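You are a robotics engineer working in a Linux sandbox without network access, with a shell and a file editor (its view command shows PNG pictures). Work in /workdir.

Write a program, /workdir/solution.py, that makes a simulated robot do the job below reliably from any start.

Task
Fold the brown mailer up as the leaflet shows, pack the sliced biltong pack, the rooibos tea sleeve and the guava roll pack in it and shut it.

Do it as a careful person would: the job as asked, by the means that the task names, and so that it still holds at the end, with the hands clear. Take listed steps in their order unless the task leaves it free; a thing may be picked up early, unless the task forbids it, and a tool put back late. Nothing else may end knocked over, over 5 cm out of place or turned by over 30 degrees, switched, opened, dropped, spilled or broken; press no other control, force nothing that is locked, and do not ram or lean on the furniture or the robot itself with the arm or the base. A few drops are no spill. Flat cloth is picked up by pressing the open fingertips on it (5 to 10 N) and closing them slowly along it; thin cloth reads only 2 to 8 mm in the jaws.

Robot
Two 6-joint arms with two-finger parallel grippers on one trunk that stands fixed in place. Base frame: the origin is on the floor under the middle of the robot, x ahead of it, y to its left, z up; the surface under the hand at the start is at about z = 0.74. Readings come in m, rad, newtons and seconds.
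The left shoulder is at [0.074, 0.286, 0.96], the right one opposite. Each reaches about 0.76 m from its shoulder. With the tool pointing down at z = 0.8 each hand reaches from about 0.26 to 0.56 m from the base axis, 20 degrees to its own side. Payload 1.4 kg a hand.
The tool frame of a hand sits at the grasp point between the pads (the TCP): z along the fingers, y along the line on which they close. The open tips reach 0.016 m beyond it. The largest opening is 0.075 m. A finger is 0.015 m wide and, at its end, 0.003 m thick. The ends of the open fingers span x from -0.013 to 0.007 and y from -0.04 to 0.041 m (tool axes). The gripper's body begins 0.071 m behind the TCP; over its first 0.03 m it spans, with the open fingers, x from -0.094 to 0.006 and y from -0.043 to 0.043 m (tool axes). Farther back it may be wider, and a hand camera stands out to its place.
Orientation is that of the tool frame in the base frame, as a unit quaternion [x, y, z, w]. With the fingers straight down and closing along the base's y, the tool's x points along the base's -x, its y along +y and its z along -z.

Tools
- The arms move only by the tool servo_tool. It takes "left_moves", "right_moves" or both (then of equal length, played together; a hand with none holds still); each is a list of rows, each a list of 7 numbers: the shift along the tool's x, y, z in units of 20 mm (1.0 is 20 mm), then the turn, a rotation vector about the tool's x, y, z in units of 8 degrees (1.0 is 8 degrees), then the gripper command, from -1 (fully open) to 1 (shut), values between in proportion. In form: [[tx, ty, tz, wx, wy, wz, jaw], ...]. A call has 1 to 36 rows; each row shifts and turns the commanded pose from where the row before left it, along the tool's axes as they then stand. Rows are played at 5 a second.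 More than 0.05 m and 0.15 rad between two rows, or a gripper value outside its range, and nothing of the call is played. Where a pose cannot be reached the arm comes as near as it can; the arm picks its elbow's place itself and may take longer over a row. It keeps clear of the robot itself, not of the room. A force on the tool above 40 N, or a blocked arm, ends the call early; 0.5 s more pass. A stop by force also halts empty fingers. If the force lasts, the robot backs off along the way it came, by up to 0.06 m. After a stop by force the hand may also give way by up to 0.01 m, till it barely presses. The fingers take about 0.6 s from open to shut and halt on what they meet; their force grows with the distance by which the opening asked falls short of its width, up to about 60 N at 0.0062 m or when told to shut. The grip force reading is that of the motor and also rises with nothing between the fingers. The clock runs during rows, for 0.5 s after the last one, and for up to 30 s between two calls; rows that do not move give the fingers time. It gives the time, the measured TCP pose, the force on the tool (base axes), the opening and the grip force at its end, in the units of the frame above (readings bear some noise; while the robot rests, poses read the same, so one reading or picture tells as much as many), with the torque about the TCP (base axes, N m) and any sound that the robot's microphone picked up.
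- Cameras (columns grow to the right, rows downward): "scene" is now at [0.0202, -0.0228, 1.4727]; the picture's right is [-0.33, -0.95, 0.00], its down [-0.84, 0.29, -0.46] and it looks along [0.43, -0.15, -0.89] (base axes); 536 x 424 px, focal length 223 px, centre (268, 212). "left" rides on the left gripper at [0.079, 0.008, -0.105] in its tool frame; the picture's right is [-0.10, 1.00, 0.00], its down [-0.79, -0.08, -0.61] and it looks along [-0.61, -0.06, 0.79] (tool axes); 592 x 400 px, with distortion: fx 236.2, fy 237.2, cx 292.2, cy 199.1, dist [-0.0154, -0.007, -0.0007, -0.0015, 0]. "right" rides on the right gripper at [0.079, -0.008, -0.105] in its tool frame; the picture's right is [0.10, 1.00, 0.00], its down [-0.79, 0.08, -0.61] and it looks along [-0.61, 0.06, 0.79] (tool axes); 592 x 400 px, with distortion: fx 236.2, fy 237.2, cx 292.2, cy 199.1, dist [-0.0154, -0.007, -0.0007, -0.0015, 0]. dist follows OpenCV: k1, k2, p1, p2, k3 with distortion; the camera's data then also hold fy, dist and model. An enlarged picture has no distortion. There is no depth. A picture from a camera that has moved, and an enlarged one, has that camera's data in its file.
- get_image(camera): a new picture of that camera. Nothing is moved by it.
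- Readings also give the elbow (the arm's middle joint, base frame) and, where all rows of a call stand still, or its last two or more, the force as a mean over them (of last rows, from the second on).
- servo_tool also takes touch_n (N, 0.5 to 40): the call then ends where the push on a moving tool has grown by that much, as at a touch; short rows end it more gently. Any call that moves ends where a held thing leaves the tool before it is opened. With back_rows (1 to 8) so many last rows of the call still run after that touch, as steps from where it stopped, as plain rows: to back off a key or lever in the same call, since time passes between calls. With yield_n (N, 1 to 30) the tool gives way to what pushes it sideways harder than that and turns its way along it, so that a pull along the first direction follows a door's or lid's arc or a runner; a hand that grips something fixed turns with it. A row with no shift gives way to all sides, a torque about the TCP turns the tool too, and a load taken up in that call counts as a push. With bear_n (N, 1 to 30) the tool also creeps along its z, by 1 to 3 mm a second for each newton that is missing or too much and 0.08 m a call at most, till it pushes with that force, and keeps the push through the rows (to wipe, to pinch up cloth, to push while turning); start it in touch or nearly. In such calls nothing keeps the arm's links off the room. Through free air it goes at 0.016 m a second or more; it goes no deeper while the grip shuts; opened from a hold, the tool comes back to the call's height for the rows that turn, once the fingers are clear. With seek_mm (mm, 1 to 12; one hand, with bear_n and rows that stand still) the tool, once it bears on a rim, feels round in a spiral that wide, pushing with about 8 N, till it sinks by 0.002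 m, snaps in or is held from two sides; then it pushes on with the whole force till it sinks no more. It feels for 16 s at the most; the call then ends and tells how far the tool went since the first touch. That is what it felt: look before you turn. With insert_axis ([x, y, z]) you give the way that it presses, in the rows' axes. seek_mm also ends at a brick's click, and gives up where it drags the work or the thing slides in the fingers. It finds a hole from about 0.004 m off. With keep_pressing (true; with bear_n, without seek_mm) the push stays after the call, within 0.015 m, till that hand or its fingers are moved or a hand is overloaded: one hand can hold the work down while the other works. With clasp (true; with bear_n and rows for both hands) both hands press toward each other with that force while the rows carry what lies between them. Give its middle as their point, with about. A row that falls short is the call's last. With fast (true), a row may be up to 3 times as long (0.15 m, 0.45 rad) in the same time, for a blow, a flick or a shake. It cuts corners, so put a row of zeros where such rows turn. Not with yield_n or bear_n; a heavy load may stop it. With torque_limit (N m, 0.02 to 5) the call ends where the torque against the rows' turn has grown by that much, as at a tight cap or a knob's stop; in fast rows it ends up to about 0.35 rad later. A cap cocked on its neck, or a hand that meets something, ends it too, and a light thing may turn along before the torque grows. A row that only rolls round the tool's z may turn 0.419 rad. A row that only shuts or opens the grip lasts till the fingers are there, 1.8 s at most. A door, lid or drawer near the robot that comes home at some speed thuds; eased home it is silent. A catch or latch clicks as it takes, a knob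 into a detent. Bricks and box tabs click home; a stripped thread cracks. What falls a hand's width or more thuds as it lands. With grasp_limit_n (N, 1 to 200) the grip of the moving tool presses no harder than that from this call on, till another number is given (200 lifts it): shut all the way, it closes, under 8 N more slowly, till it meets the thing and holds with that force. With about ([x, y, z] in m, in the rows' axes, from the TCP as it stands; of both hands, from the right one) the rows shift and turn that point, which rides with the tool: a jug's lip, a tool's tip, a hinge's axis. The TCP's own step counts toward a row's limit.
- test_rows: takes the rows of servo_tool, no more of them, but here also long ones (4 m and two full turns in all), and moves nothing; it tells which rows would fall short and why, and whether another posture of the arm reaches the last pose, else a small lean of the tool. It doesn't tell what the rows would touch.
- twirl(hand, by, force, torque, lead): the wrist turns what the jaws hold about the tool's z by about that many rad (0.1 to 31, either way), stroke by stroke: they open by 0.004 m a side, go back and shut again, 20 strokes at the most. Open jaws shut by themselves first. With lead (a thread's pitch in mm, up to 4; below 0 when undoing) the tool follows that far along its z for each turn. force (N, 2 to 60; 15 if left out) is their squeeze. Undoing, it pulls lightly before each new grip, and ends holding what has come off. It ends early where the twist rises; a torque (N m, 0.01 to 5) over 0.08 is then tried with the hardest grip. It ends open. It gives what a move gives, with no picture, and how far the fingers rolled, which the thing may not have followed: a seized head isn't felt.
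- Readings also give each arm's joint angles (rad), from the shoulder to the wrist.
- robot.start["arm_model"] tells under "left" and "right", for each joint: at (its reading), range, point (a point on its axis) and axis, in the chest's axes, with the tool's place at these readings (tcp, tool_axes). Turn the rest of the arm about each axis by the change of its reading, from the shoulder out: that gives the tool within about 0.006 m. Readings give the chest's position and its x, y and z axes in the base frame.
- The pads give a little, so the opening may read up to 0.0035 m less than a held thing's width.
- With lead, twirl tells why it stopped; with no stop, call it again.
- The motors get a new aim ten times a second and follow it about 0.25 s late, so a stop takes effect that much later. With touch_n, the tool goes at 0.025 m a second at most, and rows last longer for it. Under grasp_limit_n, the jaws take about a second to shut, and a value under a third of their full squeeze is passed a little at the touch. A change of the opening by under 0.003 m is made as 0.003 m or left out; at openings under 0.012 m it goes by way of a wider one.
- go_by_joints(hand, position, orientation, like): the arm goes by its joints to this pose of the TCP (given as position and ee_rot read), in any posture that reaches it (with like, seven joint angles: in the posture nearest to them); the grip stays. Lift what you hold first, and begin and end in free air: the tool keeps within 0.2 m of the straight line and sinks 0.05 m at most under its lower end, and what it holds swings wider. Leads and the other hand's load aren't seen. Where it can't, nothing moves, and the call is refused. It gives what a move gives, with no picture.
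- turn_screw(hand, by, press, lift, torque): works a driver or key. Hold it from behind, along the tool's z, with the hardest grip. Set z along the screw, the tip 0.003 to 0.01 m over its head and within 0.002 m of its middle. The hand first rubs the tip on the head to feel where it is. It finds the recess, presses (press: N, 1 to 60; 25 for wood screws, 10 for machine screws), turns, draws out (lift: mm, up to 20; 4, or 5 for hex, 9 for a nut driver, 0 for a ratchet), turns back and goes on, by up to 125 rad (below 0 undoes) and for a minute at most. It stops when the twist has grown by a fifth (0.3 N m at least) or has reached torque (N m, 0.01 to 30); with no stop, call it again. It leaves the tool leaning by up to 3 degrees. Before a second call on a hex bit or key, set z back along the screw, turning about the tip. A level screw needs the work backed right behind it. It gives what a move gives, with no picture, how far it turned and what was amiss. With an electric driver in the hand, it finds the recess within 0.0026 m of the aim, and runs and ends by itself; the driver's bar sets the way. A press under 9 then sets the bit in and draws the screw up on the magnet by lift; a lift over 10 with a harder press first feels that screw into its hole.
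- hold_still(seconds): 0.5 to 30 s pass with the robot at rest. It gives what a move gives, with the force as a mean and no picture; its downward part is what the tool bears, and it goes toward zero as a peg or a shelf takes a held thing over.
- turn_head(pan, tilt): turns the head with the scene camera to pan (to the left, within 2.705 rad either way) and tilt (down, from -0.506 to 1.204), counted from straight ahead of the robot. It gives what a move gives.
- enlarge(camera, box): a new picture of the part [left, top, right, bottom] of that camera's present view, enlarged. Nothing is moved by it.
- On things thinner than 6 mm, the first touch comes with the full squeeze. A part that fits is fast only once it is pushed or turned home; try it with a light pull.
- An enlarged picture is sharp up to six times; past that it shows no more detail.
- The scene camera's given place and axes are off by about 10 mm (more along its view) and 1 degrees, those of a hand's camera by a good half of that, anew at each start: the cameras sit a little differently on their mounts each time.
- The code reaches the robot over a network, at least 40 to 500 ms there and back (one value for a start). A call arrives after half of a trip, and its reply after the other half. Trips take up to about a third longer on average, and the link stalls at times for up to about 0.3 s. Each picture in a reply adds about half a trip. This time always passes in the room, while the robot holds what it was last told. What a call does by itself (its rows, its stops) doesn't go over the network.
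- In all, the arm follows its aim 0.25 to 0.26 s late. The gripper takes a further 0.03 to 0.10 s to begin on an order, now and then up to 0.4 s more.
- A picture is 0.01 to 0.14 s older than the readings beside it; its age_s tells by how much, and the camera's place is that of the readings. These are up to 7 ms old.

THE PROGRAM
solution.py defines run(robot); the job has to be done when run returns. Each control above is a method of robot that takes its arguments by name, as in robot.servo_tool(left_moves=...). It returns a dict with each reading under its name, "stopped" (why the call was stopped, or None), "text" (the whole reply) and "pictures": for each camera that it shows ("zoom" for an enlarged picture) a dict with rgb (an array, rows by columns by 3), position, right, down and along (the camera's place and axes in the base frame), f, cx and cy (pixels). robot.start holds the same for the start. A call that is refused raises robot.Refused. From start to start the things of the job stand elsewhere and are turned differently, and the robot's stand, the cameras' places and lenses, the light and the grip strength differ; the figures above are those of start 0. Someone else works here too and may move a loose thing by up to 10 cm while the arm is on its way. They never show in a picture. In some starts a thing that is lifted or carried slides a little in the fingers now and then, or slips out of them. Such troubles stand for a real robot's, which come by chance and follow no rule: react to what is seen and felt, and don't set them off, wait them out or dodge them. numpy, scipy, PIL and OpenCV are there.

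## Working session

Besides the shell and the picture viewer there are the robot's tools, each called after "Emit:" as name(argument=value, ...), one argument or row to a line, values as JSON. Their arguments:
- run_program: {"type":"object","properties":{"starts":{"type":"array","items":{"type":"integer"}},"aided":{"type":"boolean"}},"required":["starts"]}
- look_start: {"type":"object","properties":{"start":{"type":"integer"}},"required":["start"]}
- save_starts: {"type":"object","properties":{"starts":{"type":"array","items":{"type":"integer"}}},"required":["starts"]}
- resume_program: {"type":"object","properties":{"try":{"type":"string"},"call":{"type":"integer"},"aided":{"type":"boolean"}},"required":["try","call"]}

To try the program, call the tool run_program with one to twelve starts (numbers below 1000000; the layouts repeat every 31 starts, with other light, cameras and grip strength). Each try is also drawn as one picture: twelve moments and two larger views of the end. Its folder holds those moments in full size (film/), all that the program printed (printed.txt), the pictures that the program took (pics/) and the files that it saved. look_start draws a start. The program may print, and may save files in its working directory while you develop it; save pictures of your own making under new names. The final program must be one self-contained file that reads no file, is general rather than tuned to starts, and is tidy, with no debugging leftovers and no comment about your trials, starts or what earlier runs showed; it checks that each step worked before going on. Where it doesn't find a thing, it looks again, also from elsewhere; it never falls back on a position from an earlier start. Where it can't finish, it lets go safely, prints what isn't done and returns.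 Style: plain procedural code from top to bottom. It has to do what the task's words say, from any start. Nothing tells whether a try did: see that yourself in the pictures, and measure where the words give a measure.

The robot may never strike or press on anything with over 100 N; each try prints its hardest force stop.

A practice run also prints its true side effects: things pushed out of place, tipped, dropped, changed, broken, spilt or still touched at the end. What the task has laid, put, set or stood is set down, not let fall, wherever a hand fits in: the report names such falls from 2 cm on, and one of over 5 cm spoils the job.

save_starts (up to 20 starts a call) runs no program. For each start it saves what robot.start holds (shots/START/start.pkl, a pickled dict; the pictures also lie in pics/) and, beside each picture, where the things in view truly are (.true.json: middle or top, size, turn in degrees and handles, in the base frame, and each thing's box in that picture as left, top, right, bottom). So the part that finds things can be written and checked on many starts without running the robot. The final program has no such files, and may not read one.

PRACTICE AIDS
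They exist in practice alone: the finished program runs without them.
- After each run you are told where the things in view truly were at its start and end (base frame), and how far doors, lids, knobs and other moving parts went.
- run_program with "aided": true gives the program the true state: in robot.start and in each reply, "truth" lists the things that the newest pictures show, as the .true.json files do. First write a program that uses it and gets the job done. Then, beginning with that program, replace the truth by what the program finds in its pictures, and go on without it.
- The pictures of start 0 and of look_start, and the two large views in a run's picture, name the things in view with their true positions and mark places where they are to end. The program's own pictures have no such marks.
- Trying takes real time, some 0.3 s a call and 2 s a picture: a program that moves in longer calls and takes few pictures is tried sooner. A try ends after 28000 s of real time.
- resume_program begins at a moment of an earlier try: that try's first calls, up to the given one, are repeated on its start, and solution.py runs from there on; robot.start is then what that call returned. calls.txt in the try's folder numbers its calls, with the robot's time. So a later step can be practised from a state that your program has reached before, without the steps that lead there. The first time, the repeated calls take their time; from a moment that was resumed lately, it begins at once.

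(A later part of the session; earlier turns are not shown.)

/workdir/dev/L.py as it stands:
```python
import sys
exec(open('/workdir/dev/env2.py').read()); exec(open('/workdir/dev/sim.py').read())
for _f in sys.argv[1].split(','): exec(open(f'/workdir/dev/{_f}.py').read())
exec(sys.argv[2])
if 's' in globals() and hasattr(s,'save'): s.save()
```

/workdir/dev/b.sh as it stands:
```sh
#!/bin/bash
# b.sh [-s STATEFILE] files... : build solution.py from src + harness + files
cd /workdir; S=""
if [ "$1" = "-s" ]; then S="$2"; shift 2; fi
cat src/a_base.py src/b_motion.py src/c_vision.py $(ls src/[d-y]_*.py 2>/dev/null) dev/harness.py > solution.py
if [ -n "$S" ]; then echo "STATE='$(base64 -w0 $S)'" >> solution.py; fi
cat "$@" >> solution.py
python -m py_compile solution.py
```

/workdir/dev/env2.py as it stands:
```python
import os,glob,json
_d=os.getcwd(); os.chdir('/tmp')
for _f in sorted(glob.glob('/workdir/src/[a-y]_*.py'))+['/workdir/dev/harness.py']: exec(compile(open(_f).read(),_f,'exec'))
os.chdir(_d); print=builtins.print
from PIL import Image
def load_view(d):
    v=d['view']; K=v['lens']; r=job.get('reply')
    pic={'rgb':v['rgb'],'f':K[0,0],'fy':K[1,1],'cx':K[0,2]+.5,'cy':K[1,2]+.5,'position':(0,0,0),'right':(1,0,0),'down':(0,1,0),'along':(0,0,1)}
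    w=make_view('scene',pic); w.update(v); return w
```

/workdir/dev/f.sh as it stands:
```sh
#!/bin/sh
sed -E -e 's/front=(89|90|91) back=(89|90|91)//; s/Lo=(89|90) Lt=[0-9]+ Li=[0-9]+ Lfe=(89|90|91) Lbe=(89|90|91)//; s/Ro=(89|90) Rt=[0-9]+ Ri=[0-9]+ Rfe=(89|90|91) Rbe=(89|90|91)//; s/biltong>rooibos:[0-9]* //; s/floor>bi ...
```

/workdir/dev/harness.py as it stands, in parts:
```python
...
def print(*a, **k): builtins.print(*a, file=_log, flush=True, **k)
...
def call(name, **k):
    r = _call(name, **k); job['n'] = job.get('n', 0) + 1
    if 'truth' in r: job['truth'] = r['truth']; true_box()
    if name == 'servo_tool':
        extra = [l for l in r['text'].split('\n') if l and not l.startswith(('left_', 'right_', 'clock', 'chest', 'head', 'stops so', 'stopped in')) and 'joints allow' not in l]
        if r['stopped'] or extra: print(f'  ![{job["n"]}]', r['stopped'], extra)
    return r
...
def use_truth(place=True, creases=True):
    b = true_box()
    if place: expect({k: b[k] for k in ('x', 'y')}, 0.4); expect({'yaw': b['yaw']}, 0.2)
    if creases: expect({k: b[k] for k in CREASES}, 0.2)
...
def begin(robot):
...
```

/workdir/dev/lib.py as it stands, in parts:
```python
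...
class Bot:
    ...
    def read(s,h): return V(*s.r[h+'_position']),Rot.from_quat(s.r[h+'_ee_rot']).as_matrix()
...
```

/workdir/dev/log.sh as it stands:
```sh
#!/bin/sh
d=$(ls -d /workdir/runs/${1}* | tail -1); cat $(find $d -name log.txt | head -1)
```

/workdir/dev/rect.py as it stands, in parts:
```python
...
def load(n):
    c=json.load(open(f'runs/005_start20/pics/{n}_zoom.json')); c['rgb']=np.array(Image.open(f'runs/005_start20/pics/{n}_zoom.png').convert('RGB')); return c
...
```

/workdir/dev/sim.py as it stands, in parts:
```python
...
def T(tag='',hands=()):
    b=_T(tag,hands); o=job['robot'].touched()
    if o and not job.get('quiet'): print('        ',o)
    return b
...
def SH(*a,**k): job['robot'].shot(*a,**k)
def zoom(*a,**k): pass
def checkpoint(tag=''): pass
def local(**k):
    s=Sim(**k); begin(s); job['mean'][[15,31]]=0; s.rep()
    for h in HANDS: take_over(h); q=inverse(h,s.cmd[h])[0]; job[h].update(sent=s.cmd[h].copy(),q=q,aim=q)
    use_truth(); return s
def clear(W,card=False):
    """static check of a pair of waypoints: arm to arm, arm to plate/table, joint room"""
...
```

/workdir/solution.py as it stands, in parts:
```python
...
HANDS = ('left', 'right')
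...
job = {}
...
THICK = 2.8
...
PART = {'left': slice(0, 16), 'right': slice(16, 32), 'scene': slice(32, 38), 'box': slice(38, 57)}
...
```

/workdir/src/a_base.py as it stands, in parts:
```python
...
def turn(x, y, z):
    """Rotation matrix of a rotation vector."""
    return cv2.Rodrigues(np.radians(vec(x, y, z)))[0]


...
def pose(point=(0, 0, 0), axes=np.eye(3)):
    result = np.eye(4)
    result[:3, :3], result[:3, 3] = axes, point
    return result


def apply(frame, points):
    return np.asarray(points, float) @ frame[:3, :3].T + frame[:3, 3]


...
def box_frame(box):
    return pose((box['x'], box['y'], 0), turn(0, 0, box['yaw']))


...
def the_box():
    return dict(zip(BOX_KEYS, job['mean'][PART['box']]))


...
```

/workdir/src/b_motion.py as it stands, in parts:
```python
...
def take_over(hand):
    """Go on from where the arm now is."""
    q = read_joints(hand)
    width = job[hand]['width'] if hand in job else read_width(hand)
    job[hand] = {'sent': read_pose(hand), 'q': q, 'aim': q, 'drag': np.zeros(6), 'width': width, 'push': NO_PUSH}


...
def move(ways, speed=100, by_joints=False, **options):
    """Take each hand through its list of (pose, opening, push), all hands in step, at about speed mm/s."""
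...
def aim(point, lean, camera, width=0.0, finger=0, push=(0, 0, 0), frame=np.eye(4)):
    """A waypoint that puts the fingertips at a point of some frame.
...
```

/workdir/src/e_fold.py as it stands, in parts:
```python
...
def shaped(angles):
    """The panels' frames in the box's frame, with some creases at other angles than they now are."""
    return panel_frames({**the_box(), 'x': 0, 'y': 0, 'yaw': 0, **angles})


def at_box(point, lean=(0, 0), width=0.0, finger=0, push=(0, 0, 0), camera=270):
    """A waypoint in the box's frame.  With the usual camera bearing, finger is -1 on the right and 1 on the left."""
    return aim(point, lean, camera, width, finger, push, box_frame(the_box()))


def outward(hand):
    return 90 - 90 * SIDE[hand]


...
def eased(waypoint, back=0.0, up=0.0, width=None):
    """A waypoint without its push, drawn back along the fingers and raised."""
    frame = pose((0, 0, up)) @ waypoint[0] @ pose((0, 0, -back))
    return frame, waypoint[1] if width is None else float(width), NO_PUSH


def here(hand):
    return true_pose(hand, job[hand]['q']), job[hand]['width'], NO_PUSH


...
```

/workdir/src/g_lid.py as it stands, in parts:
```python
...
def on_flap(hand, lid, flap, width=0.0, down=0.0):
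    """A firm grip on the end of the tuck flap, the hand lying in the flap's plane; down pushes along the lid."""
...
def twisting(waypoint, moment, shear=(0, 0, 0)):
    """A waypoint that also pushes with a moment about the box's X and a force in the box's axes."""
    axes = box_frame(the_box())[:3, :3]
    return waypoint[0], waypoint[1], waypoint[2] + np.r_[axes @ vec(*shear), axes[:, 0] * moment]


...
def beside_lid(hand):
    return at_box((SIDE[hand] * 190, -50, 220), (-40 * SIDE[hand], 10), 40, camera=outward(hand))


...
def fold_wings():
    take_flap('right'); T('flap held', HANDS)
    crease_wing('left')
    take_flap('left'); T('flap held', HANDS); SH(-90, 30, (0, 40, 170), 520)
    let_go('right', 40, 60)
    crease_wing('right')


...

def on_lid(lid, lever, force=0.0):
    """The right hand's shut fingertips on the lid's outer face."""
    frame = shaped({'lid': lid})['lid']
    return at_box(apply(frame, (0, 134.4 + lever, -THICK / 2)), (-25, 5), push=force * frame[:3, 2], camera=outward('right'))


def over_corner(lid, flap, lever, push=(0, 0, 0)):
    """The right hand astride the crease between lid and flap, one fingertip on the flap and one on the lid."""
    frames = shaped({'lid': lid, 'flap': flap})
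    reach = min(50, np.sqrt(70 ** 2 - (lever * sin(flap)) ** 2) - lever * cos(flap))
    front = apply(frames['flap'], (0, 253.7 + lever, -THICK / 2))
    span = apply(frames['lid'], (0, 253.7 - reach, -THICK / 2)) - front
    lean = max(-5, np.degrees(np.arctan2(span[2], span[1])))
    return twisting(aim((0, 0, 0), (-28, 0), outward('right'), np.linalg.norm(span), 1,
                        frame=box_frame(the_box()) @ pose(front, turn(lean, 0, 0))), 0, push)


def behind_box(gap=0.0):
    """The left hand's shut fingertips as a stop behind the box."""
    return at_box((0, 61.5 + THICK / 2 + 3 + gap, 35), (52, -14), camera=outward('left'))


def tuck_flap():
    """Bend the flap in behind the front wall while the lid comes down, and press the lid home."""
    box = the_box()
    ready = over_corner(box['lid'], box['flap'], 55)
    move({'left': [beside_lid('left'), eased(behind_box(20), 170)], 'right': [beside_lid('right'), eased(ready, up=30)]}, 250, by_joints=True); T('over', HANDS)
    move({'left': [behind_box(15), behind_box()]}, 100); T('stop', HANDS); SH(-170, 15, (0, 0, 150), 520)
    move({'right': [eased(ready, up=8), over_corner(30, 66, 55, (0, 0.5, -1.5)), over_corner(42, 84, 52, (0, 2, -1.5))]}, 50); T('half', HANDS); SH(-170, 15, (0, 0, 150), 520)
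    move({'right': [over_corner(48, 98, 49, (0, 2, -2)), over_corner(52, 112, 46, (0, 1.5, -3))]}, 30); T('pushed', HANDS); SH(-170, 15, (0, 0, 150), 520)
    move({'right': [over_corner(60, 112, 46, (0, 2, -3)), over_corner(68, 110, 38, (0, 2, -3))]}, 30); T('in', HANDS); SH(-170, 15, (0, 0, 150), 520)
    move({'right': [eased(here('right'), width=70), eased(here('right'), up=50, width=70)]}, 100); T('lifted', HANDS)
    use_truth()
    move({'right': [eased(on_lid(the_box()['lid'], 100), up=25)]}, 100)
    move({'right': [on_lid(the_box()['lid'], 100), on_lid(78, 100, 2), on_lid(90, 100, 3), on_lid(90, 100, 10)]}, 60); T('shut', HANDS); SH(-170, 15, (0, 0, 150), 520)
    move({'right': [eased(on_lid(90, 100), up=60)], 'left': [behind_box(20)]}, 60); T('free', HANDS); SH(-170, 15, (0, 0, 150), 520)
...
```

```bash
cd /workdir; python - <<'E'
s=open('src/g_lid.py').read()
s=s.replace("def behind_box(gap=0.0):","def behind_box(gap=0.0, force=0.0):").replace("(52, -14), camera","(52, -16), push=(0, -force, 0), camera")
s=s.replace("reach = min(50, np.sqrt(70 ** 2","reach = min(62, np.sqrt(72 ** 2")
i=s.index("    move({'left': [beside_lid('left'), eased(behind_box")
j=s.index("    move({'right': [eased(here('right'), width=70)")
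s=s[:i]+'''    move({'left': [beside_lid('left'), at_box((-150, 90, 70), (45, 0), camera=outward('left'))], 'right': [beside_lid('right'), eased(ready, up=30)]}, 250, by_joints=True); T('over', HANDS)
    move({'right': [eased(ready, up=8), over_corner(28, 64, 55, (0, 0.5, -1.5)), over_corner(36, 76, 53, (0, 1.5, -1.5))]}, 50); T('half', HANDS); SH(-170, 15, (0, 0, 150), 520)
    move({'left': [eased(behind_box(12), 30), behind_box()]}, 100); T('stop', HANDS); SH(-170, 15, (0, 0, 150), 520)
    move({'right': [over_corner(42, 96, 50, (0, 3, -2)), over_corner(46, 114, 48, (0, 3.5, -3))], 'left': [behind_box(0, 1), behind_box(0, 1.5)]}, 30); T('pushed', HANDS); SH(-170, 15, (0, 0, 150), 520)
    move({'right': [over_corner(56, 114, 48, (0, 3.5, -3))]}, 30); T('edge', HANDS)
    move({'right': [over_corner(62, 114, 46, (0, 3.5, -3)), over_corner(69, 110, 38, (0, 2.5, -3))]}, 30); T('in', HANDS); SH(-170, 15, (0, 0, 150), 520)
    move({'left': [behind_box(0, 0), behind_box(10)], 'right': [over_corner(70, 104, 36, (0, 0, -2))]}, 40)
'''+s[j:]
s=s.replace("eased(here('right'), width=70), eased(here('right'), up=50, width=70)","eased(here('right'), up=50, width=75)")
open('src/g_lid.py','w').write(s)
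E
(python dev/L.py g2 "s=lid_state(400,full=0); bend_flap(); tuck_flap()" | dev/f.sh | tail -n +11 > /tmp/a.txt &
python dev/L.py g2 "job['quiet']=1;s=lid_state(400,mu_table=0.3,mu_finger=0.3);job['quiet']=1; bend_flap(); tuck_flap()" | dev/f.sh | tail -n +7 > /tmp/b.txt; wait); cat /tmp/a.txt; echo; cat /tmp/b.txt
```

```text
[12] over (399,0,-90.3) lid=17 flap=53 Lw=93 Rw=93 | l tip[-149.9 89.1 64.9] e[ 0.1 -0.8 -5.1] F[-0.1 -3.6 -0.8] w0.0 | r tip[ -1.2 8.8 231.6] e[-1.3 -1.2 -3. ] F[ 4.3 -7.6 -4.9] w73.2
[13] half (399,0,-90.3) lid=34 flap=80 Lw=93 Rw=93 | l tip[-149.8 89.1 64.9] e[ 0.2 -0.8 -5.1] F[-0.1 -3.5 -0.8] w0.0 | r tip[ 0.8 -21. 150. ] e[0.8 1.2 1.5] F[-3.2 5.7 3.6] w73.8
 R:pad>flap:3 R:tip>flap:1
[14] stop (399,-0,-89.9) lid=35 flap=79 Lw=93 Rw=93 | l tip[-0. 73.8 41.6] e[0.3 7.5 6.6] F[ 0.9 11.8 0.5] w0.0 | r tip[ -0.5 -21. 149.7] e[0.6 1.2 1.2] F[-3. 4.9 3.2] w73.8
 L:body>lid:6 R:pad>flap:3
[15] pushed (401,-1,-89.0) lid=45 flap=111 Lw=93 Rw=93 | l tip[ 1.3 66.1 41.1] e[0.8 1.8 6. ] F[-0.5 2.6 3.1] w-0.1 | r tip[ -1.5 -12.8 117.9] e[ 0. -0.1 4.4] F[-2.5 2. 5.4] w63.6
 L:body>lid:13 L:finger>back:3 R:pad>flap:7 R:pad>lid:5
[16] edge (401,-1,-89.0) lid=55 flap=111 Lw=93 Rw=93 | l tip[ 1.3 66.1 41.1] e[0.8 1.8 6. ] F[-0.5 2.5 3.1] w-0.1 | r tip[ -1.6 -18.9 104. ] e[ 0. -0.5 3.6] F[-2.5 0.8 4.9] w63.7
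 L:finger>back:3 R:pad>flap:5 R:pad>lid:4
[17] in (401,-1,-89.0) lid=60 flap=112 Lw=93 Rw=93 | l tip[ 1.3 66.1 41.1] e[0.8 1.8 6. ] F[-0.5 2.5 3.1] w-0.1 | r tip[ -1.7 -20.2 96.6] e[-0. 3.3 9.3] F[ 2.1 -3.7 10.3] w63.3
 L:finger>back:3 R:pad>flap:6 R:pad>lid:9
[19] lifted (408,-0,-89.1) lid=48 flap=73 Lw=93 Rw=93 | l tip[ 0.6 69. 36. ] e[-0.5 2.3 1. ] F[-0.8 -4.9 1.2] w0.0 | r tip[ -2.9 -38. 138.8] e[-1.6 -4.2 1.9] F[ 0.7 -1.1 -1.6] w75.0
 front>flap:5 L:body>lid:2 L:finger>back:4 R:pad>flap:6 R:pad>lid:10
[21] shut (410,-0,-87.8) lid=87 flap=47 Lw=93 Rw=93 | l tip[ 1.7 69.5 37.7] e[-0.3 4.6 2.7] F[-0.2 -0.5 1.5] w0.0 | r tip[ -3.6 -33.5 81.7] e[-2.2 6.8 6.4] F[ 0.3 1.6 14.3] w-0.1
 front>flap:8 L:body>lid:6 R:pad>flap:3 R:tip>flap:3 R:tip>lid:12
[22] free (413,-0,-87.8) tilt(3, 3) lid=58 flap=57 Lw=93 Rw=93 | l tip[ 1. 81.1 34.9] e[-0.2 0. -0.1] F[ -2.5 -13.4 0.9] w-0.0 | r tip[ -2.7 -40.6 138.9] e[-1.2 2.9 3.6] F[ 0.4 -0.1 -2. ] w-0.0
 front>flap:7 R:tip>lid:11

[12] over (399,1,-90.3) lid=17 flap=52 Lw=93 Rw=93 | l tip[-149.9 89.1 64.9] e[ 0.2 -0.8 -5.1] F[-0.1 -3.6 -0.8] w0.0 | r tip[ -1.2 8.4 231.5] e[-1.3 -1.2 -3. ] F[ 4.3 -7.6 -4.9] w73.2
[13] half (399,1,-90.3) lid=34 flap=79 Lw=93 Rw=93 | l tip[-149.8 89.1 64.9] e[ 0.2 -0.8 -5.1] F[-0.1 -3.5 -0.8] w0.0 | r tip[ 0.7 -20.9 150.1] e[0.7 1.4 1.7] F[-3.2 5.7 3.6] w73.8
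[14] stop (399,0,-89.7) lid=35 flap=80 Lw=93 Rw=93 | l tip[ 1.4 73.8 41.1] e[1.1 6.9 6.1] F[ 1.3 11.8 0.3] w0.0 | r tip[ -0.3 -20.3 149.8] e[0.5 1.2 1.4] F[-3. 5. 3.2] w73.8
[15] pushed (401,0,-89.0) lid=46 flap=109 Lw=93 Rw=93 | l tip[ 2.3 66. 41.3] e[1.3 1.4 6.2] F[-0.4 2.6 3. ] w-0.1 | r tip[ -1. -13.8 117.8] e[ 0. -1.3 4.3] F[-2.4 1.6 5.5] w63.6
[16] edge (401,0,-89.0) lid=56 flap=110 Lw=93 Rw=93 | l tip[ 2.4 66. 41.3] e[1.3 1.4 6.1] F[-0.4 2.6 3. ] w-0.1 | r tip[ -1.1 -19.7 103.6] e[-0. -1.6 3.3] F[-2.5 0.6 5. ] w63.7
[17] in (401,0,-88.9) lid=61 flap=111 Lw=93 Rw=93 | l tip[ 2.4 66. 41.3] e[1.3 1.4 6.1] F[-0.4 2.6 3. ] w-0.1 | r tip[ -1.2 -21.1 96.1] e[-0. 2.3 8.9] F[ 2.1 -3.9 10.4] w63.3
[19] lifted (408,2,-89.0) lid=48 flap=71 Lw=93 Rw=93 | l tip[ 1.9 68.9 35.7] e[-0.5 2.1 0.7] F[-0.8 -5.7 1.1] w0.0 | r tip[ -1.8 -38.2 138.7] e[-1.7 -4.5 1.8] F[ 0.6 -1.2 -1.6] w75.0
[21] shut (408,1,-88.1) lid=87 flap=47 Lw=93 Rw=93 | l tip[ 2.6 71.4 37.1] e[-0.6 4.1 2.1] F[-0.4 -1.6 1.4] w0.0 | r tip[ -2.9 -32.1 81.5] e[-1.9 5.9 6.3] F[ 0.3 1.5 14.5] w-0.1
[22] free (411,2,-88.1) lid=58 flap=56 Lw=93 Rw=93 | l tip[ 1. 83. 35.] e[-0.2 0. -0. ] F[ -2.3 -13.3 0.9] w0.0 | r tip[ -2.4 -38.4 139.4] e[-1.6 3.1 4.1] F[ 0.5 -0.1 -1.9] w-0.0
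```

```bash
cd /workdir; cat > dev/t1.py <<'E'
s=local(x=400,y=0,tray=1,sets={'left wing':93,'right wing':93,'lid':34,'flap':80})
res=[]
for z in (22,35):
 for lx in (45,52,58,64):
  for ly in (-10,-16,-22):
   for cam in (180,165,150,195):
    w=at_box((0,66,z),(lx,ly),camera=cam); c=clear({'left':w},card=True); res.append((min(c['l'],c['card'][0]*2,c['table'][0]),z,lx,ly,cam,c['l'],c['card'],c['table']))
for r in sorted(res,reverse=True)[:12]: print(r)
E
python dev/L.py g2,t1 "pass"
```

```text
(0, 35, 58, -22, 195, 9, (0, 'body', 'floor'), (12, 'came'))
(0, 35, 52, -22, 195, 5, (0, 'body', 'flap'), (28, 'came'))
(0, 35, 45, -16, 195, 14, (0, 'fing', 'back'), (48, 'came'))
(0, 35, 45, -22, 180, 5, (0, 'body', 'back'), (39, 'came'))
(0, 35, 45, -22, 165, 11, (0, 'body', 'left ou'), (38, 'came'))
(-2, 35, 52, -22, 180, 11, (-1, 'body', 'lid'), (21, 'came'))
(-2, 35, 45, -22, 150, 17, (-1, 'body', 'lid'), (39, 'came'))
(-4, 35, 52, -16, 195, 19, (-2, 'body', 'lid'), (31, 'came'))
(-4, 22, 52, -22, 195, 5, (-2, 'body', 'lid'), (15, 'came'))
(-6, 35, 45, -16, 180, 19, (-3, 'body', 'lid'), (44, 'came'))
(-6, 22, 45, -22, 195, -6, (0, 'body', 'lid'), (33, 'came'))
(-6, 22, 45, -22, 180, 6, (-3, 'body', 'lid'), (26, 'came'))
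```

```bash
cd /workdir; python - <<'E'
s=open('src/g_lid.py').read()
s=s.replace("at_box((0, 61.5 + THICK / 2 + 3 + gap, 35), (52, -16)","at_box((-38, 61.5 + THICK / 2 + 4 + gap, 45), (52, -16)")
s=s.replace("(0, 253.7 + lever, -THICK / 2))\n    span = apply(frames['lid'], (0, 253.7 - reach","(-35, 253.7 + lever, -THICK / 2))\n    span = apply(frames['lid'], (-35, 253.7 - reach").replace("aim((0, 0, 0), (-28, 0)","aim((0, 0, 0), (-32, 0)")
s=s.replace("at_box((-150, 90, 70), (45, 0)","at_box((-170, 85, 80), (48, -5)")
i=s.index("    move({'right': [over_corner(42, 96")
s=s[:i]+'''    move({'right': [over_corner(42, 96, 50, (0, 3, -2)), over_corner(46, 114, 46, (0, 3.5, -3))], 'left': [behind_box(0, 1), behind_box(0, 1.5)]}, 30); T('pushed', HANDS); SH(-170, 15, (0, 0, 150), 520)
    move({'right': [over_corner(56, 114, 45, (0, 3.5, -3))]}, 30); T('edge', HANDS)
    move({'right': [over_corner(66, 112, 43, (0, 3, -4))]}, 30); T('in', HANDS); SH(-170, 15, (0, 0, 150), 520)
    move({'left': [behind_box(0, 0), behind_box(10)], 'right': [on_lid(67, 62, 3), on_lid(74, 75, 2)]}, 40); T('opened', HANDS)
    move({'right': [on_lid(82, 88, 2), on_lid(90, 95, 3), on_lid(90, 95, 10)]}, 60); T('shut', HANDS); SH(-170, 15, (0, 0, 150), 520)
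    move({'right': [eased(on_lid(90, 95), up=60)], 'left': [behind_box(20)]}, 60); T('free', HANDS); SH(-170, 15, (0, 0, 150), 520)
WHOLD = 0
'''
i=s.index("def on_lid"); j=s.index("def over_corner")
s=s[:i]+'''def on_lid(lid, lever, force=0.0):
    """The open right hand's rear fingertip on the lid's outer face."""
    frame = shaped({'lid': lid})['lid']
    tip = apply(frame, (-35, 134.4 + lever, -THICK / 2))
    return twisting(aim((0, 0, 0), (-32, 0), outward('right'), 75, -1,
                        frame=box_frame(the_box()) @ pose(tip, turn(14, 0, 0))), 0, force * frame[:3, 2])


'''+s[j:]
open('src/g_lid.py','w').write(s)
E
(python dev/L.py g2 "s=lid_state(400,full=0); bend_flap(); tuck_flap()" | dev/f.sh | tail -n +11 > /tmp/a.txt &
python dev/L.py g2 "job['quiet']=1;s=lid_state(400,mu_table=0.3,mu_finger=0.3);job['quiet']=1; bend_flap(); tuck_flap()" | dev/f.sh | tail -n +7 > /tmp/b.txt; wait); cat /tmp/a.txt; echo; cat /tmp/b.txt
```

```text
[12] over (399,0,-90.3) lid=17 flap=53 Lw=93 Rw=93 | l tip[-170.5 83.2 75.4] e[-0.5 -1.6 -4.6] F[ 1.2 -4.7 -1. ] w-0.0 | r tip[-36.2 8.7 231.7] e[-1.3 -1.3 -2.9] F[ 5.1 -8.3 -5.2] w73.2
[13] half (399,0,-90.3) lid=34 flap=80 Lw=93 Rw=93 | l tip[-170.5 83.3 75.4] e[-0.5 -1.6 -4.6] F[ 1.2 -4.7 -1. ] w0.0 | r tip[-34.1 -20.9 150.2] e[0.9 1.4 1.7] F[-3.5 5.7 3.6] w73.8
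 R:pad>flap:3 R:tip>flap:1
[14] stop (399,0,-90.3) lid=34 flap=80 Lw=93 Rw=93 | l tip[-36.2 66.3 45.3] e[ 1.9 -0.5 0.2] F[ 0.9 9.7 -1. ] w-0.0 | r tip[-34.3 -20.5 150.2] e[0.8 1.7 1.7] F[-3.5 5.6 3.5] w73.8
 R:pad>flap:2
[15] pushed (399,1,-90.4) lid=42 flap=114 Lw=93 Rw=93 | l tip[-36.2 66. 45.3] e[ 1.7 -1.1 0.2] F[0.4 3.2 1.4] w-0.1 | r tip[-35.1 -9.2 120.1] e[-0.2 1.1 5.6] F[-2.7 2.1 5.5] w62.9
 L:tip>back:4 R:pad>flap:5 R:pad>lid:7
[16] edge (399,1,-90.4) lid=52 flap=115 Lw=93 Rw=93 | l tip[-36.2 66. 45.3] e[ 1.6 -1.1 0.2] F[0.4 3.2 1.4] w-0.1 | r tip[-35.2 -14.8 107.4] e[-0.4 1.3 5.5] F[-2.5 1. 5.2] w62.6
 L:tip>back:2 R:pad>flap:5 R:pad>lid:3
[17] in (399,1,-90.4) lid=61 flap=115 Lw=93 Rw=93 | l tip[-36.2 66. 45.3] e[ 1.6 -1.1 0.2] F[0.4 3.2 1.4] w-0.1 | r tip[-35.4 -18.6 94.8] e[-0.6 1.7 5.7] F[-2.3 -0.2 5.7] w63.4
 L:tip>back:2 R:pad>flap:5 R:pad>lid:7
[18] opened (400,-0,-90.5) lid=73 flap=66 Lw=93 Rw=93 | l tip[-39. 75.5 44.8] e[-0.3 0.1 -0.2] F[ -0.3 -11. 0.9] w0.0 | r tip[-35.6 -45.7 88.9] e[-0.2 2.6 2. ] F[-3.7 5.4 1.7] w75.1
 front>flap:3 L:tip>back:3 R:pad>flap:5 R:pad>lid:8
[19] shut (392,1,-89.9) lid=87 flap=53 Lw=93 Rw=93 | l tip[-37.5 84.5 44.8] e[-0.3 0.1 -0.2] F[ -0.4 -10.9 0.9] w0.0 | r tip[-36. -51.7 70.7] e[-0.8 10.4 4.4] F[-0.4 1.8 12.4] w75.1
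 front>flap:4 R:pad>flap:1 R:pad>lid:9
[20] free (387,-0,-89.7) lid=53 flap=64 Lw=93 Rw=93 | l tip[-37.8 99.3 44.8] e[-0.2 0. -0.2] F[ -0.5 -12.4 0.7] w-0.0 | r tip[-36.7 -56.3 128.5] e[-0.3 1.6 2.4] F[ 0.5 0.1 -2.4] w75.0
 front>flap:4 R:pad>flap:1 R:pad>lid:9

[12] over (399,1,-90.3) lid=17 flap=52 Lw=93 Rw=93 | l tip[-170.5 83.2 75.4] e[-0.5 -1.6 -4.6] F[ 1.2 -4.7 -1. ] w-0.0 | r tip[-36.2 8.3 231.5] e[-1.3 -1.3 -2.9] F[ 5.1 -8.3 -5.2] w73.2
[13] half (399,1,-90.3) lid=34 flap=79 Lw=93 Rw=93 | l tip[-170.5 83.3 75.4] e[-0.5 -1.6 -4.6] F[ 1.2 -4.7 -1. ] w0.0 | r tip[-34.3 -20.8 150.3] e[0.8 1.5 1.9] F[-3.5 5.7 3.6] w73.8
[14] stop (399,1,-90.3) lid=34 flap=80 Lw=93 Rw=93 | l tip[-36.2 66.3 45.3] e[ 1.9 -0.5 0.2] F[ 0.9 9.7 -1. ] w0.0 | r tip[-34.4 -20.4 150.3] e[0.7 1.9 1.9] F[-3.5 5.6 3.5] w73.8
[15] pushed (399,1,-90.3) lid=43 flap=114 Lw=93 Rw=93 | l tip[-36.1 66. 45.3] e[ 1.6 -1.2 0.3] F[0.4 3.2 1.4] w-0.1 | r tip[-34.9 -9.3 120. ] e[-0.1 0.9 5.5] F[-2.7 2.1 5.5] w62.9
[16] edge (399,1,-90.4) lid=52 flap=115 Lw=93 Rw=93 | l tip[-36.1 66. 45.3] e[ 1.5 -0.9 0.3] F[0.3 3.1 1.4] w-0.1 | r tip[-35.1 -15. 107.2] e[-0.6 1.3 5.3] F[-2.7 1.2 5.1] w62.6
[17] in (399,2,-90.4) lid=61 flap=115 Lw=93 Rw=93 | l tip[-36.1 66. 45.3] e[ 1.4 -0.8 0.3] F[0.3 3.1 1.4] w-0.1 | r tip[-35.2 -19. 94.8] e[-0.8 1.7 5.8] F[-2.3 -0.2 5.7] w63.4
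[18] opened (402,1,-90.3) lid=73 flap=66 Lw=93 Rw=93 | l tip[-38.2 74.5 44.8] e[-0.3 0.1 -0.2] F[ -0.3 -11. 0.9] w0.0 | r tip[-35.9 -46.3 89.6] e[-0.9 3.1 2.6] F[-3.8 5.4 1.7] w75.1
[19] shut (394,1,-89.1) lid=87 flap=53 Lw=93 Rw=93 | l tip[-36.2 82.5 44.8] e[-0.3 0.1 -0.2] F[ -0.5 -10.9 0.9] w0.0 | r tip[-37.1 -53.6 70.8] e[-1.2 10.5 4.5] F[-0.5 1.9 12.2] w75.1
[20] free (389,-2,-88.0) lid=53 flap=63 Lw=93 Rw=93 | l tip[-36.7 98.4 44.8] e[-0.2 0. -0.2] F[ -0.9 -12.4 0.7] w-0.0 | r tip[-40.1 -56.9 128.5] e[-0.2 1.7 2.4] F[ 0.5 0.2 -2.4] w75.0
```

```bash
cd /workdir; python - <<'E'
s=open('src/g_lid.py').read()
s=s.replace("over_corner(56, 114, 45, (0, 3.5, -3))","over_corner(56, 114, 45, (0, 3.5, -4))").replace("[over_corner(66, 112, 43, (0, 3, -4))]","[over_corner(66, 112, 42, (0, 3, -6)), over_corner(71, 108, 36, (0, 2, -6))]")
s=s.replace("[on_lid(67, 62, 3), on_lid(74, 75, 2)]","[on_lid(76, 62, 5), on_lid(80, 75, 3)]").replace("on_lid(82, 88, 2), on_lid(90, 95, 3)","on_lid(85, 88, 2), on_lid(90, 95, 3)")
open('src/g_lid.py','w').write(s)
E
(python dev/L.py g2 "s=lid_state(400,full=0); bend_flap(); tuck_flap()" | dev/f.sh | tail -n +18 > /tmp/a.txt &
python dev/L.py g2 "job['quiet']=1;s=lid_state(400,mu_table=0.3,mu_finger=0.3);job['quiet']=1; bend_flap(); tuck_flap()" | dev/f.sh | tail -n +11 > /tmp/b.txt; wait); cat /tmp/a.txt; echo; cat /tmp/b.txt
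cat > dev/h6.py <<'E'
def run(robot):
    global WHOLD
    begin(robot); use_truth()
    for h in HANDS: take_over(h)
    WHOLD = 0
    fold_wings(); zoom((0,0,120),70); checkpoint()
E
dev/b.sh -s runs/056_start29/state120.pkl dev/h6.py; tail -8 runs/056_start29/calls.txt | cut -c1-150
```

```text
[16] edge (399,1,-90.4) lid=52 flap=116 Lw=93 Rw=93 | l tip[-36.2 66. 45.3] e[ 1.6 -1.1 0.2] F[0.4 3.2 1.4] w-0.1 | r tip[-35.2 -14.6 106.6] e[-0.4 1.4 4.7] F[-2.6 1. 5.7] w62.6
 L:tip>back:2 R:pad>flap:5 R:pad>lid:4
[17] in (400,0,-90.5) lid=72 flap=106 Lw=93 Rw=93 | l tip[-36.6 66. 45.6] e[ 1.5 -0.2 0.5] F[0.2 3. 1.3] w-0.1 | r tip[-35.4 -24.8 86. ] e[-0.5 -0.8 0.7] F[ 0.4 -2.8 9. ] w64.1
 L:tip>back:6 R:pad>flap:7 R:pad>lid:11
[18] opened (389,1,-89.8) lid=74 flap=101 Lw=93 Rw=93 | l tip[-37.1 87.6 44.8] e[-0.3 0.1 -0.2] F[ -0.4 -11. 0.9] w0.0 | r tip[-34. -29.9 82.6] e[0.8 7.9 3.3] F[-3.5 6. 2.1] w75.1
 front>flap:3 L:tip>back:2 R:pad>flap:6 R:pad>front:3 R:pad>lid:9 R:tip>front:7
[19] shut (377,3,-89.4) lid=92 flap=87 Lw=93 Rw=93 | l tip[-34.6 99.4 44.8] e[-0.3 0.1 -0.2] F[ -0.5 -10.9 0.9] w0.0 | r tip[-30.6 -40.2 64.6] e[ 2.7 7.2 -1.5] F[-0.5 1.6 10.3] w75.1
 floor>flap:4 front>flap:4 R:pad>lid:9
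[20] free (376,2,-89.4) lid=88 flap=91 Lw=93 Rw=93 | l tip[-34.6 110.7 44.8] e[-0.2 0. -0.2] F[ -0.6 -12.4 0.7] w-0.0 | r tip[-33.9 -44.9 127.9] e[0.1 1.5 1.8] F[ 0.3 0.3 -2.5] w75.0
 floor>flap:4 front>flap:3 R:pad>lid:11

[16] edge (399,1,-90.3) lid=52 flap=116 Lw=93 Rw=93 | l tip[-36.1 66. 45.3] e[ 1.6 -1.2 0.2] F[0.4 3.2 1.4] w-0.1 | r tip[-35.1 -14.7 106.5] e[-0.3 1.3 4.7] F[-2.6 1. 5.7] w62.6
[17] in (399,1,-90.4) lid=70 flap=108 Lw=93 Rw=93 | l tip[-36.5 66. 45.4] e[ 1.5 -0.8 0.4] F[0.3 3. 1.4] w-0.1 | r tip[-35.1 -23.2 87.2] e[-0.3 -0.1 1.9] F[ 0.8 -3.1 9.5] w64.1
[18] opened (390,2,-89.6) lid=74 flap=101 Lw=93 Rw=93 | l tip[-36. 86.9 44.8] e[-0.3 0.1 -0.2] F[ -0.4 -11. 0.9] w0.0 | r tip[-33.8 -31. 82.7] e[0.3 7.5 3.3] F[-3.6 5.9 2.1] w75.1
[19] shut (378,4,-88.5) lid=92 flap=87 Lw=93 Rw=93 | l tip[-32.1 99.5 44.8] e[-0.3 0.1 -0.2] F[ -0.6 -10.9 0.9] w0.0 | r tip[-30.8 -40.3 64.7] e[ 2.5 7. -1.5] F[-0.6 1.6 10.2] w75.1
[20] free (377,3,-88.3) lid=88 flap=91 Lw=93 Rw=93 | l tip[-32.3 110.8 44.8] e[-0.2 0. -0.2] F[ -0.8 -12.4 0.7] w-0.0 | r tip[-34.4 -44.7 127.9] e[0.2 1.5 1.8] F[ 0.3 0.3 -2.5] w75.0
117 300.1 s servo_tool
118 301.8 s servo_tool
119 303.5 s servo_tool
120 303.6 s enlarge
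121 304.8 s servo_tool
122 306.5 s servo_tool
123 307.4 s servo_tool
124 309.8 s servo_tool
```

Emit:
resume_program(
  try="056_start29",
  call=120,
  aided=true,
)

```text
start 29: the program ran to its end; ended at 341 s after 16 calls; force stops 0; side effects: none; picture: runs/057_start29/film.png
truly, at the start (base frame, m): brown mailer middle [0.405, -0.014, 0.741], turned -89.0 degrees; sliced biltong pack middle [0.619, 0.365, 0.748], turned -82.0 degrees; brown mailer inside top [0.409, -0.014, 0.743], turned -89.0 degrees; rooibos tea sleeve middle [0.627, -0.298, 0.749], turned 152.0 degrees; guava roll pack middle [0.371, -0.407, 0.748], turned -63.0 degrees; brown mailer left front ear middle [0.306, 0.111, 0.741], turned to -0.0 degrees (shut 90.0, open 0.0); brown mailer left outer wall middle [0.402, 0.126, 0.741], turned to 0.0 degrees (shut 90.0, open 0.0); brown mailer left wall top middle [0.401, 0.165, 0.741], turned to 0.0 degrees (shut 90.0, open 0.0); brown mailer right front ear middle [0.312, -0.144, 0.741], turned to -0.0 degrees (shut 90.0, open 0.0); brown mailer front wall middle [0.308, -0.017, 0.741], turned to 0.0 degrees (shut 90.0, open 0.0); brown mailer left inner wall middle [0.4, 0.205, 0.741], turned to 0.0 degrees (shut 90.0, open 0.0); brown mailer right outer wall middle [0.409, -0.154, 0.741], turned to -0.0 degrees (shut 90.0, open 0.0); brown mailer right wall top middle [0.41, -0.194, 0.741], turned to 0.0 degrees (shut 90.0, open 0.0); brown mailer left back ear middle [0.499, 0.116, 0.741], turned to 0.0 degrees (shut 90.0, open 0.0); brown mailer right inner wall middle [0.411, -0.233, 0.741], turned to 0.0 degrees (shut 90.0, open 0.0); brown mailer back wall middle [0.504, -0.012, 0.741], turned to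 -0.0 degrees (shut 90.0, open 0.0)
truly, at the end (base frame, m): brown mailer middle [0.42, 0.07, 0.741], turned -125.0 degrees; sliced biltong pack middle [0.619, 0.365, 0.748], turned -82.0 degrees; brown mailer inside top [0.423, 0.068, 0.743], turned -125.0 degrees; rooibos tea sleeve middle [0.627, -0.298, 0.749], turned 152.0 degrees; guava roll pack middle [0.371, -0.407, 0.748], turned -63.0 degrees; brown mailer tuck flap middle [0.467, 0.038, 0.967], turned to -1.5 degrees (shut 90.0, open 0.0); brown mailer lid middle [0.469, 0.037, 0.874], turned to 1.5 degrees (shut 90.0, open 0.0); brown mailer left lid wing middle [0.499, 0.128, 0.874], turned to 88.4 degrees (shut 90.0, open 0.0); brown mailer right lid wing middle [0.4, -0.061, 0.875], turned to 1.5 degrees (shut 90.0, open 0.0); brown mailer left wall top middle [0.477, 0.153, 0.814], turned to 93.3 degrees (shut 90.0, open 0.0); brown mailer right wall top middle [0.363, -0.012, 0.814], turned to 92.8 degrees (shut 90.0, open 0.0); brown mailer back wall middle [0.471, 0.035, 0.778], turned to 90.3 degrees (shut 90.0, open 0.0); brown mailer front wall middle [0.37, 0.105, 0.778], turned to 90.0 degrees (shut 90.0, open 0.0); brown mailer left inner wall middle [0.475, 0.15, 0.778], turned to 86.2 degrees (shut 90.0, open 0.0); brown mailer left back ear middle [0.505, 0.133, 0.777], turned to 89.6 degrees (shut 90.0, open 0.0); brown mailer right inner wall middle [0.365, -0.009, 0.778], turned to 86.6 degrees (shut 90.0, open 0.0)
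truly, parts that move: brown mailer left front ear turns from 90 (shut) to 0 (open) degrees: -0 at the start, -0 to 90 on the way, 89.6 at the end; brown mailer left outer wall turns from 90 (shut) to 0 (open) degrees: 0 at the start, 0 to 90.3 on the way, 89.6 at the end; brown mailer left wall top turns from 90 (shut) to 0 (open) degrees: 0 at the start, 0 to 98.1 on the way, 93.3 at the end; brown mailer right front ear turns from 90 (shut) to 0 (open) degrees: -0 at the start, -0 to 90 on the way, 89.6 at the end; brown mailer front wall turns from 90 (shut) to 0 (open) degrees: 0 at the start, 0 to 92.1 on the way, 90 at the end; brown mailer left inner wall turns from 90 (shut) to 0 (open) degrees: 0 at the start, 0 to 105.9 on the way, 86.2 at the end; brown mailer right outer wall turns from 90 (shut) to 0 (open) degrees: -0 at the start, -0 to 90.3 on the way, 89.6 at the end; brown mailer right wall top turns from 90 (shut) to 0 (open) degrees: 0 at the start, 0 to 97.6 on the way, 92.8 at the end
```

```bash
cd /workdir; dev/log.sh 057 | dev/f.sh
```

```text
 IK [121] right -7.5 [15.8 47.6 30.7 95.4 44.3 65.5]
[122] pinched (397,-1,-92.0) | r tip[ 32.1 68.8 251.2] e[ 2.2 -1.8 16.2] F[ 1.1 -1.4 2.5] w2.1
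[123] flap held (397,-1,-92.0) tilt(3, 3) flap=5 | l tip[-222.2 -109.6 165.9] e[-0.3 -0.3 0.1] F[ 1.1 1.4 -0.3] w0.0 | r tip[ 34.3 74.7 248.9] e[ 4.4 7.1 13.9] F[1.9 1.9 9.8] w2.1
[126] swept (396,0,-92.0) tilt(7, 8) lid=4 flap=7 Lw=172 | l tip[-49.2 69.5 148.2] e[-6. 7.2 1.1] F[-0.6 -4.7 -0.6] w0.0 | r tip[ 34. 79.7 248. ] e[ 3.1 10.9 13. ] F[2. 1. 7.4] w2.1
[127] left wing (396,1,-92.0) tilt(7, 8) lid=4 flap=7 Lw=89 
[129] pinched (396,1,-92.0) tilt(7, 8) lid=4 flap=7 Lw=89 | l tip[-34.1 46. 232. ] e[-4.1 -1.3 -2. ] F[-0. 0.4 2. ] w0.0
[130] flap held (396,1,-92.0) tilt(7, 8) lid=4 flap=7 Lw=89 | l tip[-46.4 51.2 198.8] e[-15.3 -11.4 -35.2] F[-0.8 -3.5 -1.8] w0.0 | r tip[ 34.5 79.8 247.8] e[ 2.7 10.9 12.9] F[1.2 0.3 9.8] w2.1
 IK [131] right -2.3 [16.1 42.9 39.2 90.2 43.8 65.3]
[134] swept (427,75,-114.0) Lw=88 | l tip[ 17.7 32.4 199. ] e[-10.3 -15.8 -35. ] F[ 0.3 -2.7 -1.2] w0.0 | r tip[ 95.8 89.7 163.4] e[-2.9 16.4 15.9] F[ 2.2 -1.8 -0.8] w0.0
[135] right wing (420,70,-124.7) lid=2 flap=-2 Lw=88 Rw=2
== checkpoint 136 t=341
```

```bash
cd /workdir; cat > /tmp/c.py <<'E'
exec(open('/workdir/dev/env2.py').read())
import pickle
a=pickle.load(open('runs/056_start29/state120.pkl','rb')); b=pickle.load(open('runs/057_start29/state136.pkl','rb'))
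job.update(a)
for h in HANDS: print(h,a[h]['sent'][:3,3],a[h]['q'],a[h]['drag'], a['mean'][PART[h]])
E
python /tmp/c.py; cat runs/057_start29/calls.txt | tail -20 | cut -c1-200; cat runs/057_start29/printed.txt | head
```

```text
left [296.7 232.2 179.5] [-15.    5.5 112.8  61.1   2.9  16.2] [ 1. -1.  1.  1. -1. -1.] [  1.1  -0.4   1.2  -0.1  -2.9  -2.1   0.6   4.5  -0.5 -11.4   0.6   7.5  -0.3   0.3   0.1  -0.5]
right [ 297.4 -236.3  185.9] [ 12.3  13.9 104.   70.9   0.8 -12.1] [-1. -1.  1.  1.  1.  1.] [-0.3 -0.6  0.9 -8.9 -0.8 -0.2 -5.9 19.   6.5 -7.  -5.7  0.1  0.2  0.7  0.2 -0.6]
117 300.1 s servo_tool
118 301.8 s servo_tool
119 303.5 s servo_tool
120 303.6 s enlarge
121 306.4 s servo_tool
122 308.8 s servo_tool
123 309.8 s servo_tool
124 312.4 s servo_tool
125 314.1 s servo_tool
126 319.4 s servo_tool
127 322.1 s servo_tool
128 324.0 s servo_tool
129 326.3 s servo_tool
130 327.5 s servo_tool
131 329.4 s servo_tool
132 331.6 s servo_tool
133 333.2 s servo_tool
134 338.6 s servo_tool
135 341.1 s servo_tool
136 341.3 s enlarge
```

```bash
cd /workdir; sed -i "s/ and 'joints allow' not in l\]/]/" dev/harness.py; cat > dev/h6.py <<'E'
def run(robot):
    begin(robot); use_truth()
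    T('start', HANDS)
    hand='right'; box = the_box()
    ready = on_flap(hand, box['lid'], box['flap'], 40)
    move({hand: [beside_lid(hand)]}, 250, by_joints=True); T('beside',[hand]); print(job['reply']['text'])
    move({hand: [eased(ready, 60)]}, 250, by_joints=True); T('eased',[hand]); print(job['reply']['text'])
    move({hand: [ready]}, 100); T('ready',[hand])
E
dev/b.sh -s runs/056_start29/state120.pkl dev/h6.py
```

```text
(no output)
```

Emit:
resume_program(
  try="056_start29",
  call=120,
  aided=true,
)

```text
start 29: the program ran to its end; ended at 309 s after 3 calls; force stops 0; side effects: none; picture: runs/058_start29/film.png
truly, at the start (base frame, m): brown mailer middle [0.405, -0.014, 0.741], turned -89.0 degrees; sliced biltong pack middle [0.619, 0.365, 0.748], turned -82.0 degrees; brown mailer inside top [0.409, -0.014, 0.743], turned -89.0 degrees; rooibos tea sleeve middle [0.627, -0.298, 0.749], turned 152.0 degrees; guava roll pack middle [0.371, -0.407, 0.748], turned -63.0 degrees; brown mailer left front ear middle [0.306, 0.111, 0.741], turned to -0.0 degrees (shut 90.0, open 0.0); brown mailer left outer wall middle [0.402, 0.126, 0.741], turned to 0.0 degrees (shut 90.0, open 0.0); brown mailer left wall top middle [0.401, 0.165, 0.741], turned to 0.0 degrees (shut 90.0, open 0.0); brown mailer right front ear middle [0.312, -0.144, 0.741], turned to -0.0 degrees (shut 90.0, open 0.0); brown mailer front wall middle [0.308, -0.017, 0.741], turned to 0.0 degrees (shut 90.0, open 0.0); brown mailer left inner wall middle [0.4, 0.205, 0.741], turned to 0.0 degrees (shut 90.0, open 0.0); brown mailer right outer wall middle [0.409, -0.154, 0.741], turned to -0.0 degrees (shut 90.0, open 0.0); brown mailer right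 wall top middle [0.41, -0.194, 0.741], turned to 0.0 degrees (shut 90.0, open 0.0); brown mailer left back ear middle [0.499, 0.116, 0.741], turned to 0.0 degrees (shut 90.0, open 0.0); brown mailer right inner wall middle [0.411, -0.233, 0.741], turned to 0.0 degrees (shut 90.0, open 0.0); brown mailer back wall middle [0.504, -0.012, 0.741], turned to -0.0 degrees (shut 90.0, open 0.0)
truly, at the end (base frame, m): brown mailer middle [0.398, -0.001, 0.741], turned -92.0 degrees; sliced biltong pack middle [0.619, 0.365, 0.748], turned -82.0 degrees; brown mailer inside top [0.402, -0.001, 0.743], turned -92.0 degrees; rooibos tea sleeve middle [0.627, -0.298, 0.749], turned 152.0 degrees; guava roll pack middle [0.371, -0.407, 0.748], turned -63.0 degrees; brown mailer tuck flap middle [0.464, -0.003, 0.967], turned to 0.0 degrees (shut 90.0, open 0.0); brown mailer lid middle [0.462, -0.003, 0.874], turned to -0.9 degrees (shut 90.0, open 0.0); brown mailer right lid wing middle [0.458, -0.122, 0.875], turned to -0.7 degrees (shut 90.0, open 0.0); brown mailer left wall top middle [0.402, 0.1, 0.814], turned to 93.5 degrees (shut 90.0, open 0.0); brown mailer right wall top middle [0.394, -0.101, 0.814], turned to 93.1 degrees (shut 90.0, open 0.0); brown mailer left front ear middle [0.368, 0.101, 0.777], turned to 89.6 degrees (shut 90.0, open 0.0); brown mailer left lid wing middle [0.466, 0.116, 0.875], turned to 0.0 degrees (shut 90.0, open 0.0); brown mailer left outer wall middle [0.402, 0.103, 0.778], turned to 89.6 degrees (shut 90.0, open 0.0); brown mailer left inner wall middle [0.402, 0.096, 0.778], turned to 85.9 degrees (shut 90.0, open 0.0); brown mailer back wall middle [0.46, -0.003, 0.778], turned to 89.4 degrees (shut 90.0, open 0.0); brown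 mailer right inner wall middle [0.395, -0.097, 0.778], turned to 86.4 degrees (shut 90.0, open 0.0)
truly, parts that move: brown mailer left front ear turns from 90 (shut) to 0 (open) degrees: -0 at the start, -0 to 89.6 on the way, 89.6 at the end; brown mailer left outer wall turns from 90 (shut) to 0 (open) degrees: 0 at the start, 0 to 89.6 on the way, 89.6 at the end; brown mailer left wall top turns from 90 (shut) to 0 (open) degrees: 0 at the start, 0 to 93.5 on the way, 93.5 at the end; brown mailer right front ear turns from 90 (shut) to 0 (open) degrees: -0 at the start, -0 to 89.6 on the way, 89.6 at the end; brown mailer front wall turns from 90 (shut) to 0 (open) degrees: 0 at the start, 0 to 90 on the way, 90 at the end; brown mailer left inner wall turns from 90 (shut) to 0 (open) degrees: 0 at the start, 0 to 85.9 on the way, 85.9 at the end; brown mailer right outer wall turns from 90 (shut) to 0 (open) degrees: -0 at the start, -0 to 89.6 on the way, 89.6 at the end; brown mailer right wall top turns from 90 (shut) to 0 (open) degrees: 0 at the start, 0 to 93.1 on the way, 93.1 at the end
```

```bash
cd /workdir; dev/log.sh 058 | dev/f.sh
```

```text
[120] start (398,-1,-92.0) | l tip[-221.9 -110.3 165.8] e[ 5.5 -4.4 5.8] F[ 0.3 2.2 -0.3] w0.0 | r tip[232.3 -92.5 157.9] e[ 0.2 -2.7 -2.1] F[-1.1 1.9 0.1] w0.0
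 ![121] None ["right joints allow a turn about the tool's z of: [3.665, -0.698]"]
[121] beside (398,-1,-92.0) | r tip[189.7 -51.8 219.6] e[-0.3 -1.9 -0.5] F[-1.1 3.4 2.1] w40.0
clock: 305.5
left_position: [0.2953, 0.2262, 0.9242]
left_ee_rot: [-0.013, 1.0, 0.021, 0.016]
left_contact_force: [1.7, -1.3, 1.2]
left_moment: [0.02, -0.03, 0.02]
left_width: 0.0
left_gripper_force: 45.2
left_joint angles: [0.283, 0.072, 0.0, 1.97, 1.084, 1.62, 0.309]
left_elbow: [0.0969, 0.289, 1.223]
right_position: [0.338, -0.2, 0.9651]
right_ee_rot: [-0.637, 0.69, 0.223, 0.261]
right_contact_force: [3.4, 1.0, 2.1]
right_moment: [-0.01, 0.07, -0.03]
right_width: 0.04
right_gripper_force: 0.1
right_joint angles: [0.101, -0.056, 0.0, 1.988, 1.028, 0.89, -1.325]
right_elbow: [0.0652, -0.299, 1.2241]
right joints allow a turn about the tool's z of: [3.665, -0.698]
chest position: [-0.0, 0.0001, 0.9601]
chest axes: [[1.0, 0.0, 0.0], [0.0, 1.0, 0.0], [0.0, 0.0, 1.0]]
head pan, tilt: [-0.002, 1.1]
 IK [122] right -7.5 [15.8 47.6 30.7 95.4 44.3 65.5]
 ![122] None ["right joints allow a turn about the tool's z of: [0.175, -0.873]"]
[122] eased (398,-1,-92.2) | r tip[ 66.3 96.4 265. ] e[ 2.7 -1.6 -8.8] F[-0.5 5.1 2.9] w40.0
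clock: 307.4
left_position: [0.2952, 0.2263, 0.9242]
left_ee_rot: [-0.013, 1.0, 0.021, 0.016]
left_contact_force: [1.4, -0.6, 0.2]
left_moment: [0.04, -0.03, 0.02]
left_width: 0.0
left_gripper_force: 44.7
left_joint angles: [0.283, 0.072, 0.0, 1.97, 1.084, 1.62, 0.309]
left_elbow: [0.0969, 0.289, 1.223]
right_position: [0.4933, -0.0884, 1.0094]
right_ee_rot: [-0.627, 0.676, 0.303, 0.24]
right_contact_force: [5.1, 0.3, 2.9]
right_moment: [-0.05, 0.02, 0.02]
right_width: 0.04
right_gripper_force: 0.0
right_joint angles: [0.271, 0.826, 0.0, 0.618, 1.504, 0.796, -1.143]
right_elbow: [0.2659, -0.2431, 1.139]
right joints allow a turn about the tool's z of: [0.175, -0.873]
chest position: [-0.0, 0.0001, 0.9601]
chest axes: [[1.0, 0.0001, 0.0], [-0.0001, 1.0, 0.0], [0.0, 0.0, 1.0]]
head pan, tilt: [-0.002, 1.1]
 ![123] None ["right joints allow a turn about the tool's z of: [3.142, -0.873]"]
[123] ready (398,-1,-92.2) | r tip[ 32.1 69.4 251.2] e[ 2.6 -0.5 16.2] F[0.3 0.5 0.7] w40.0
```

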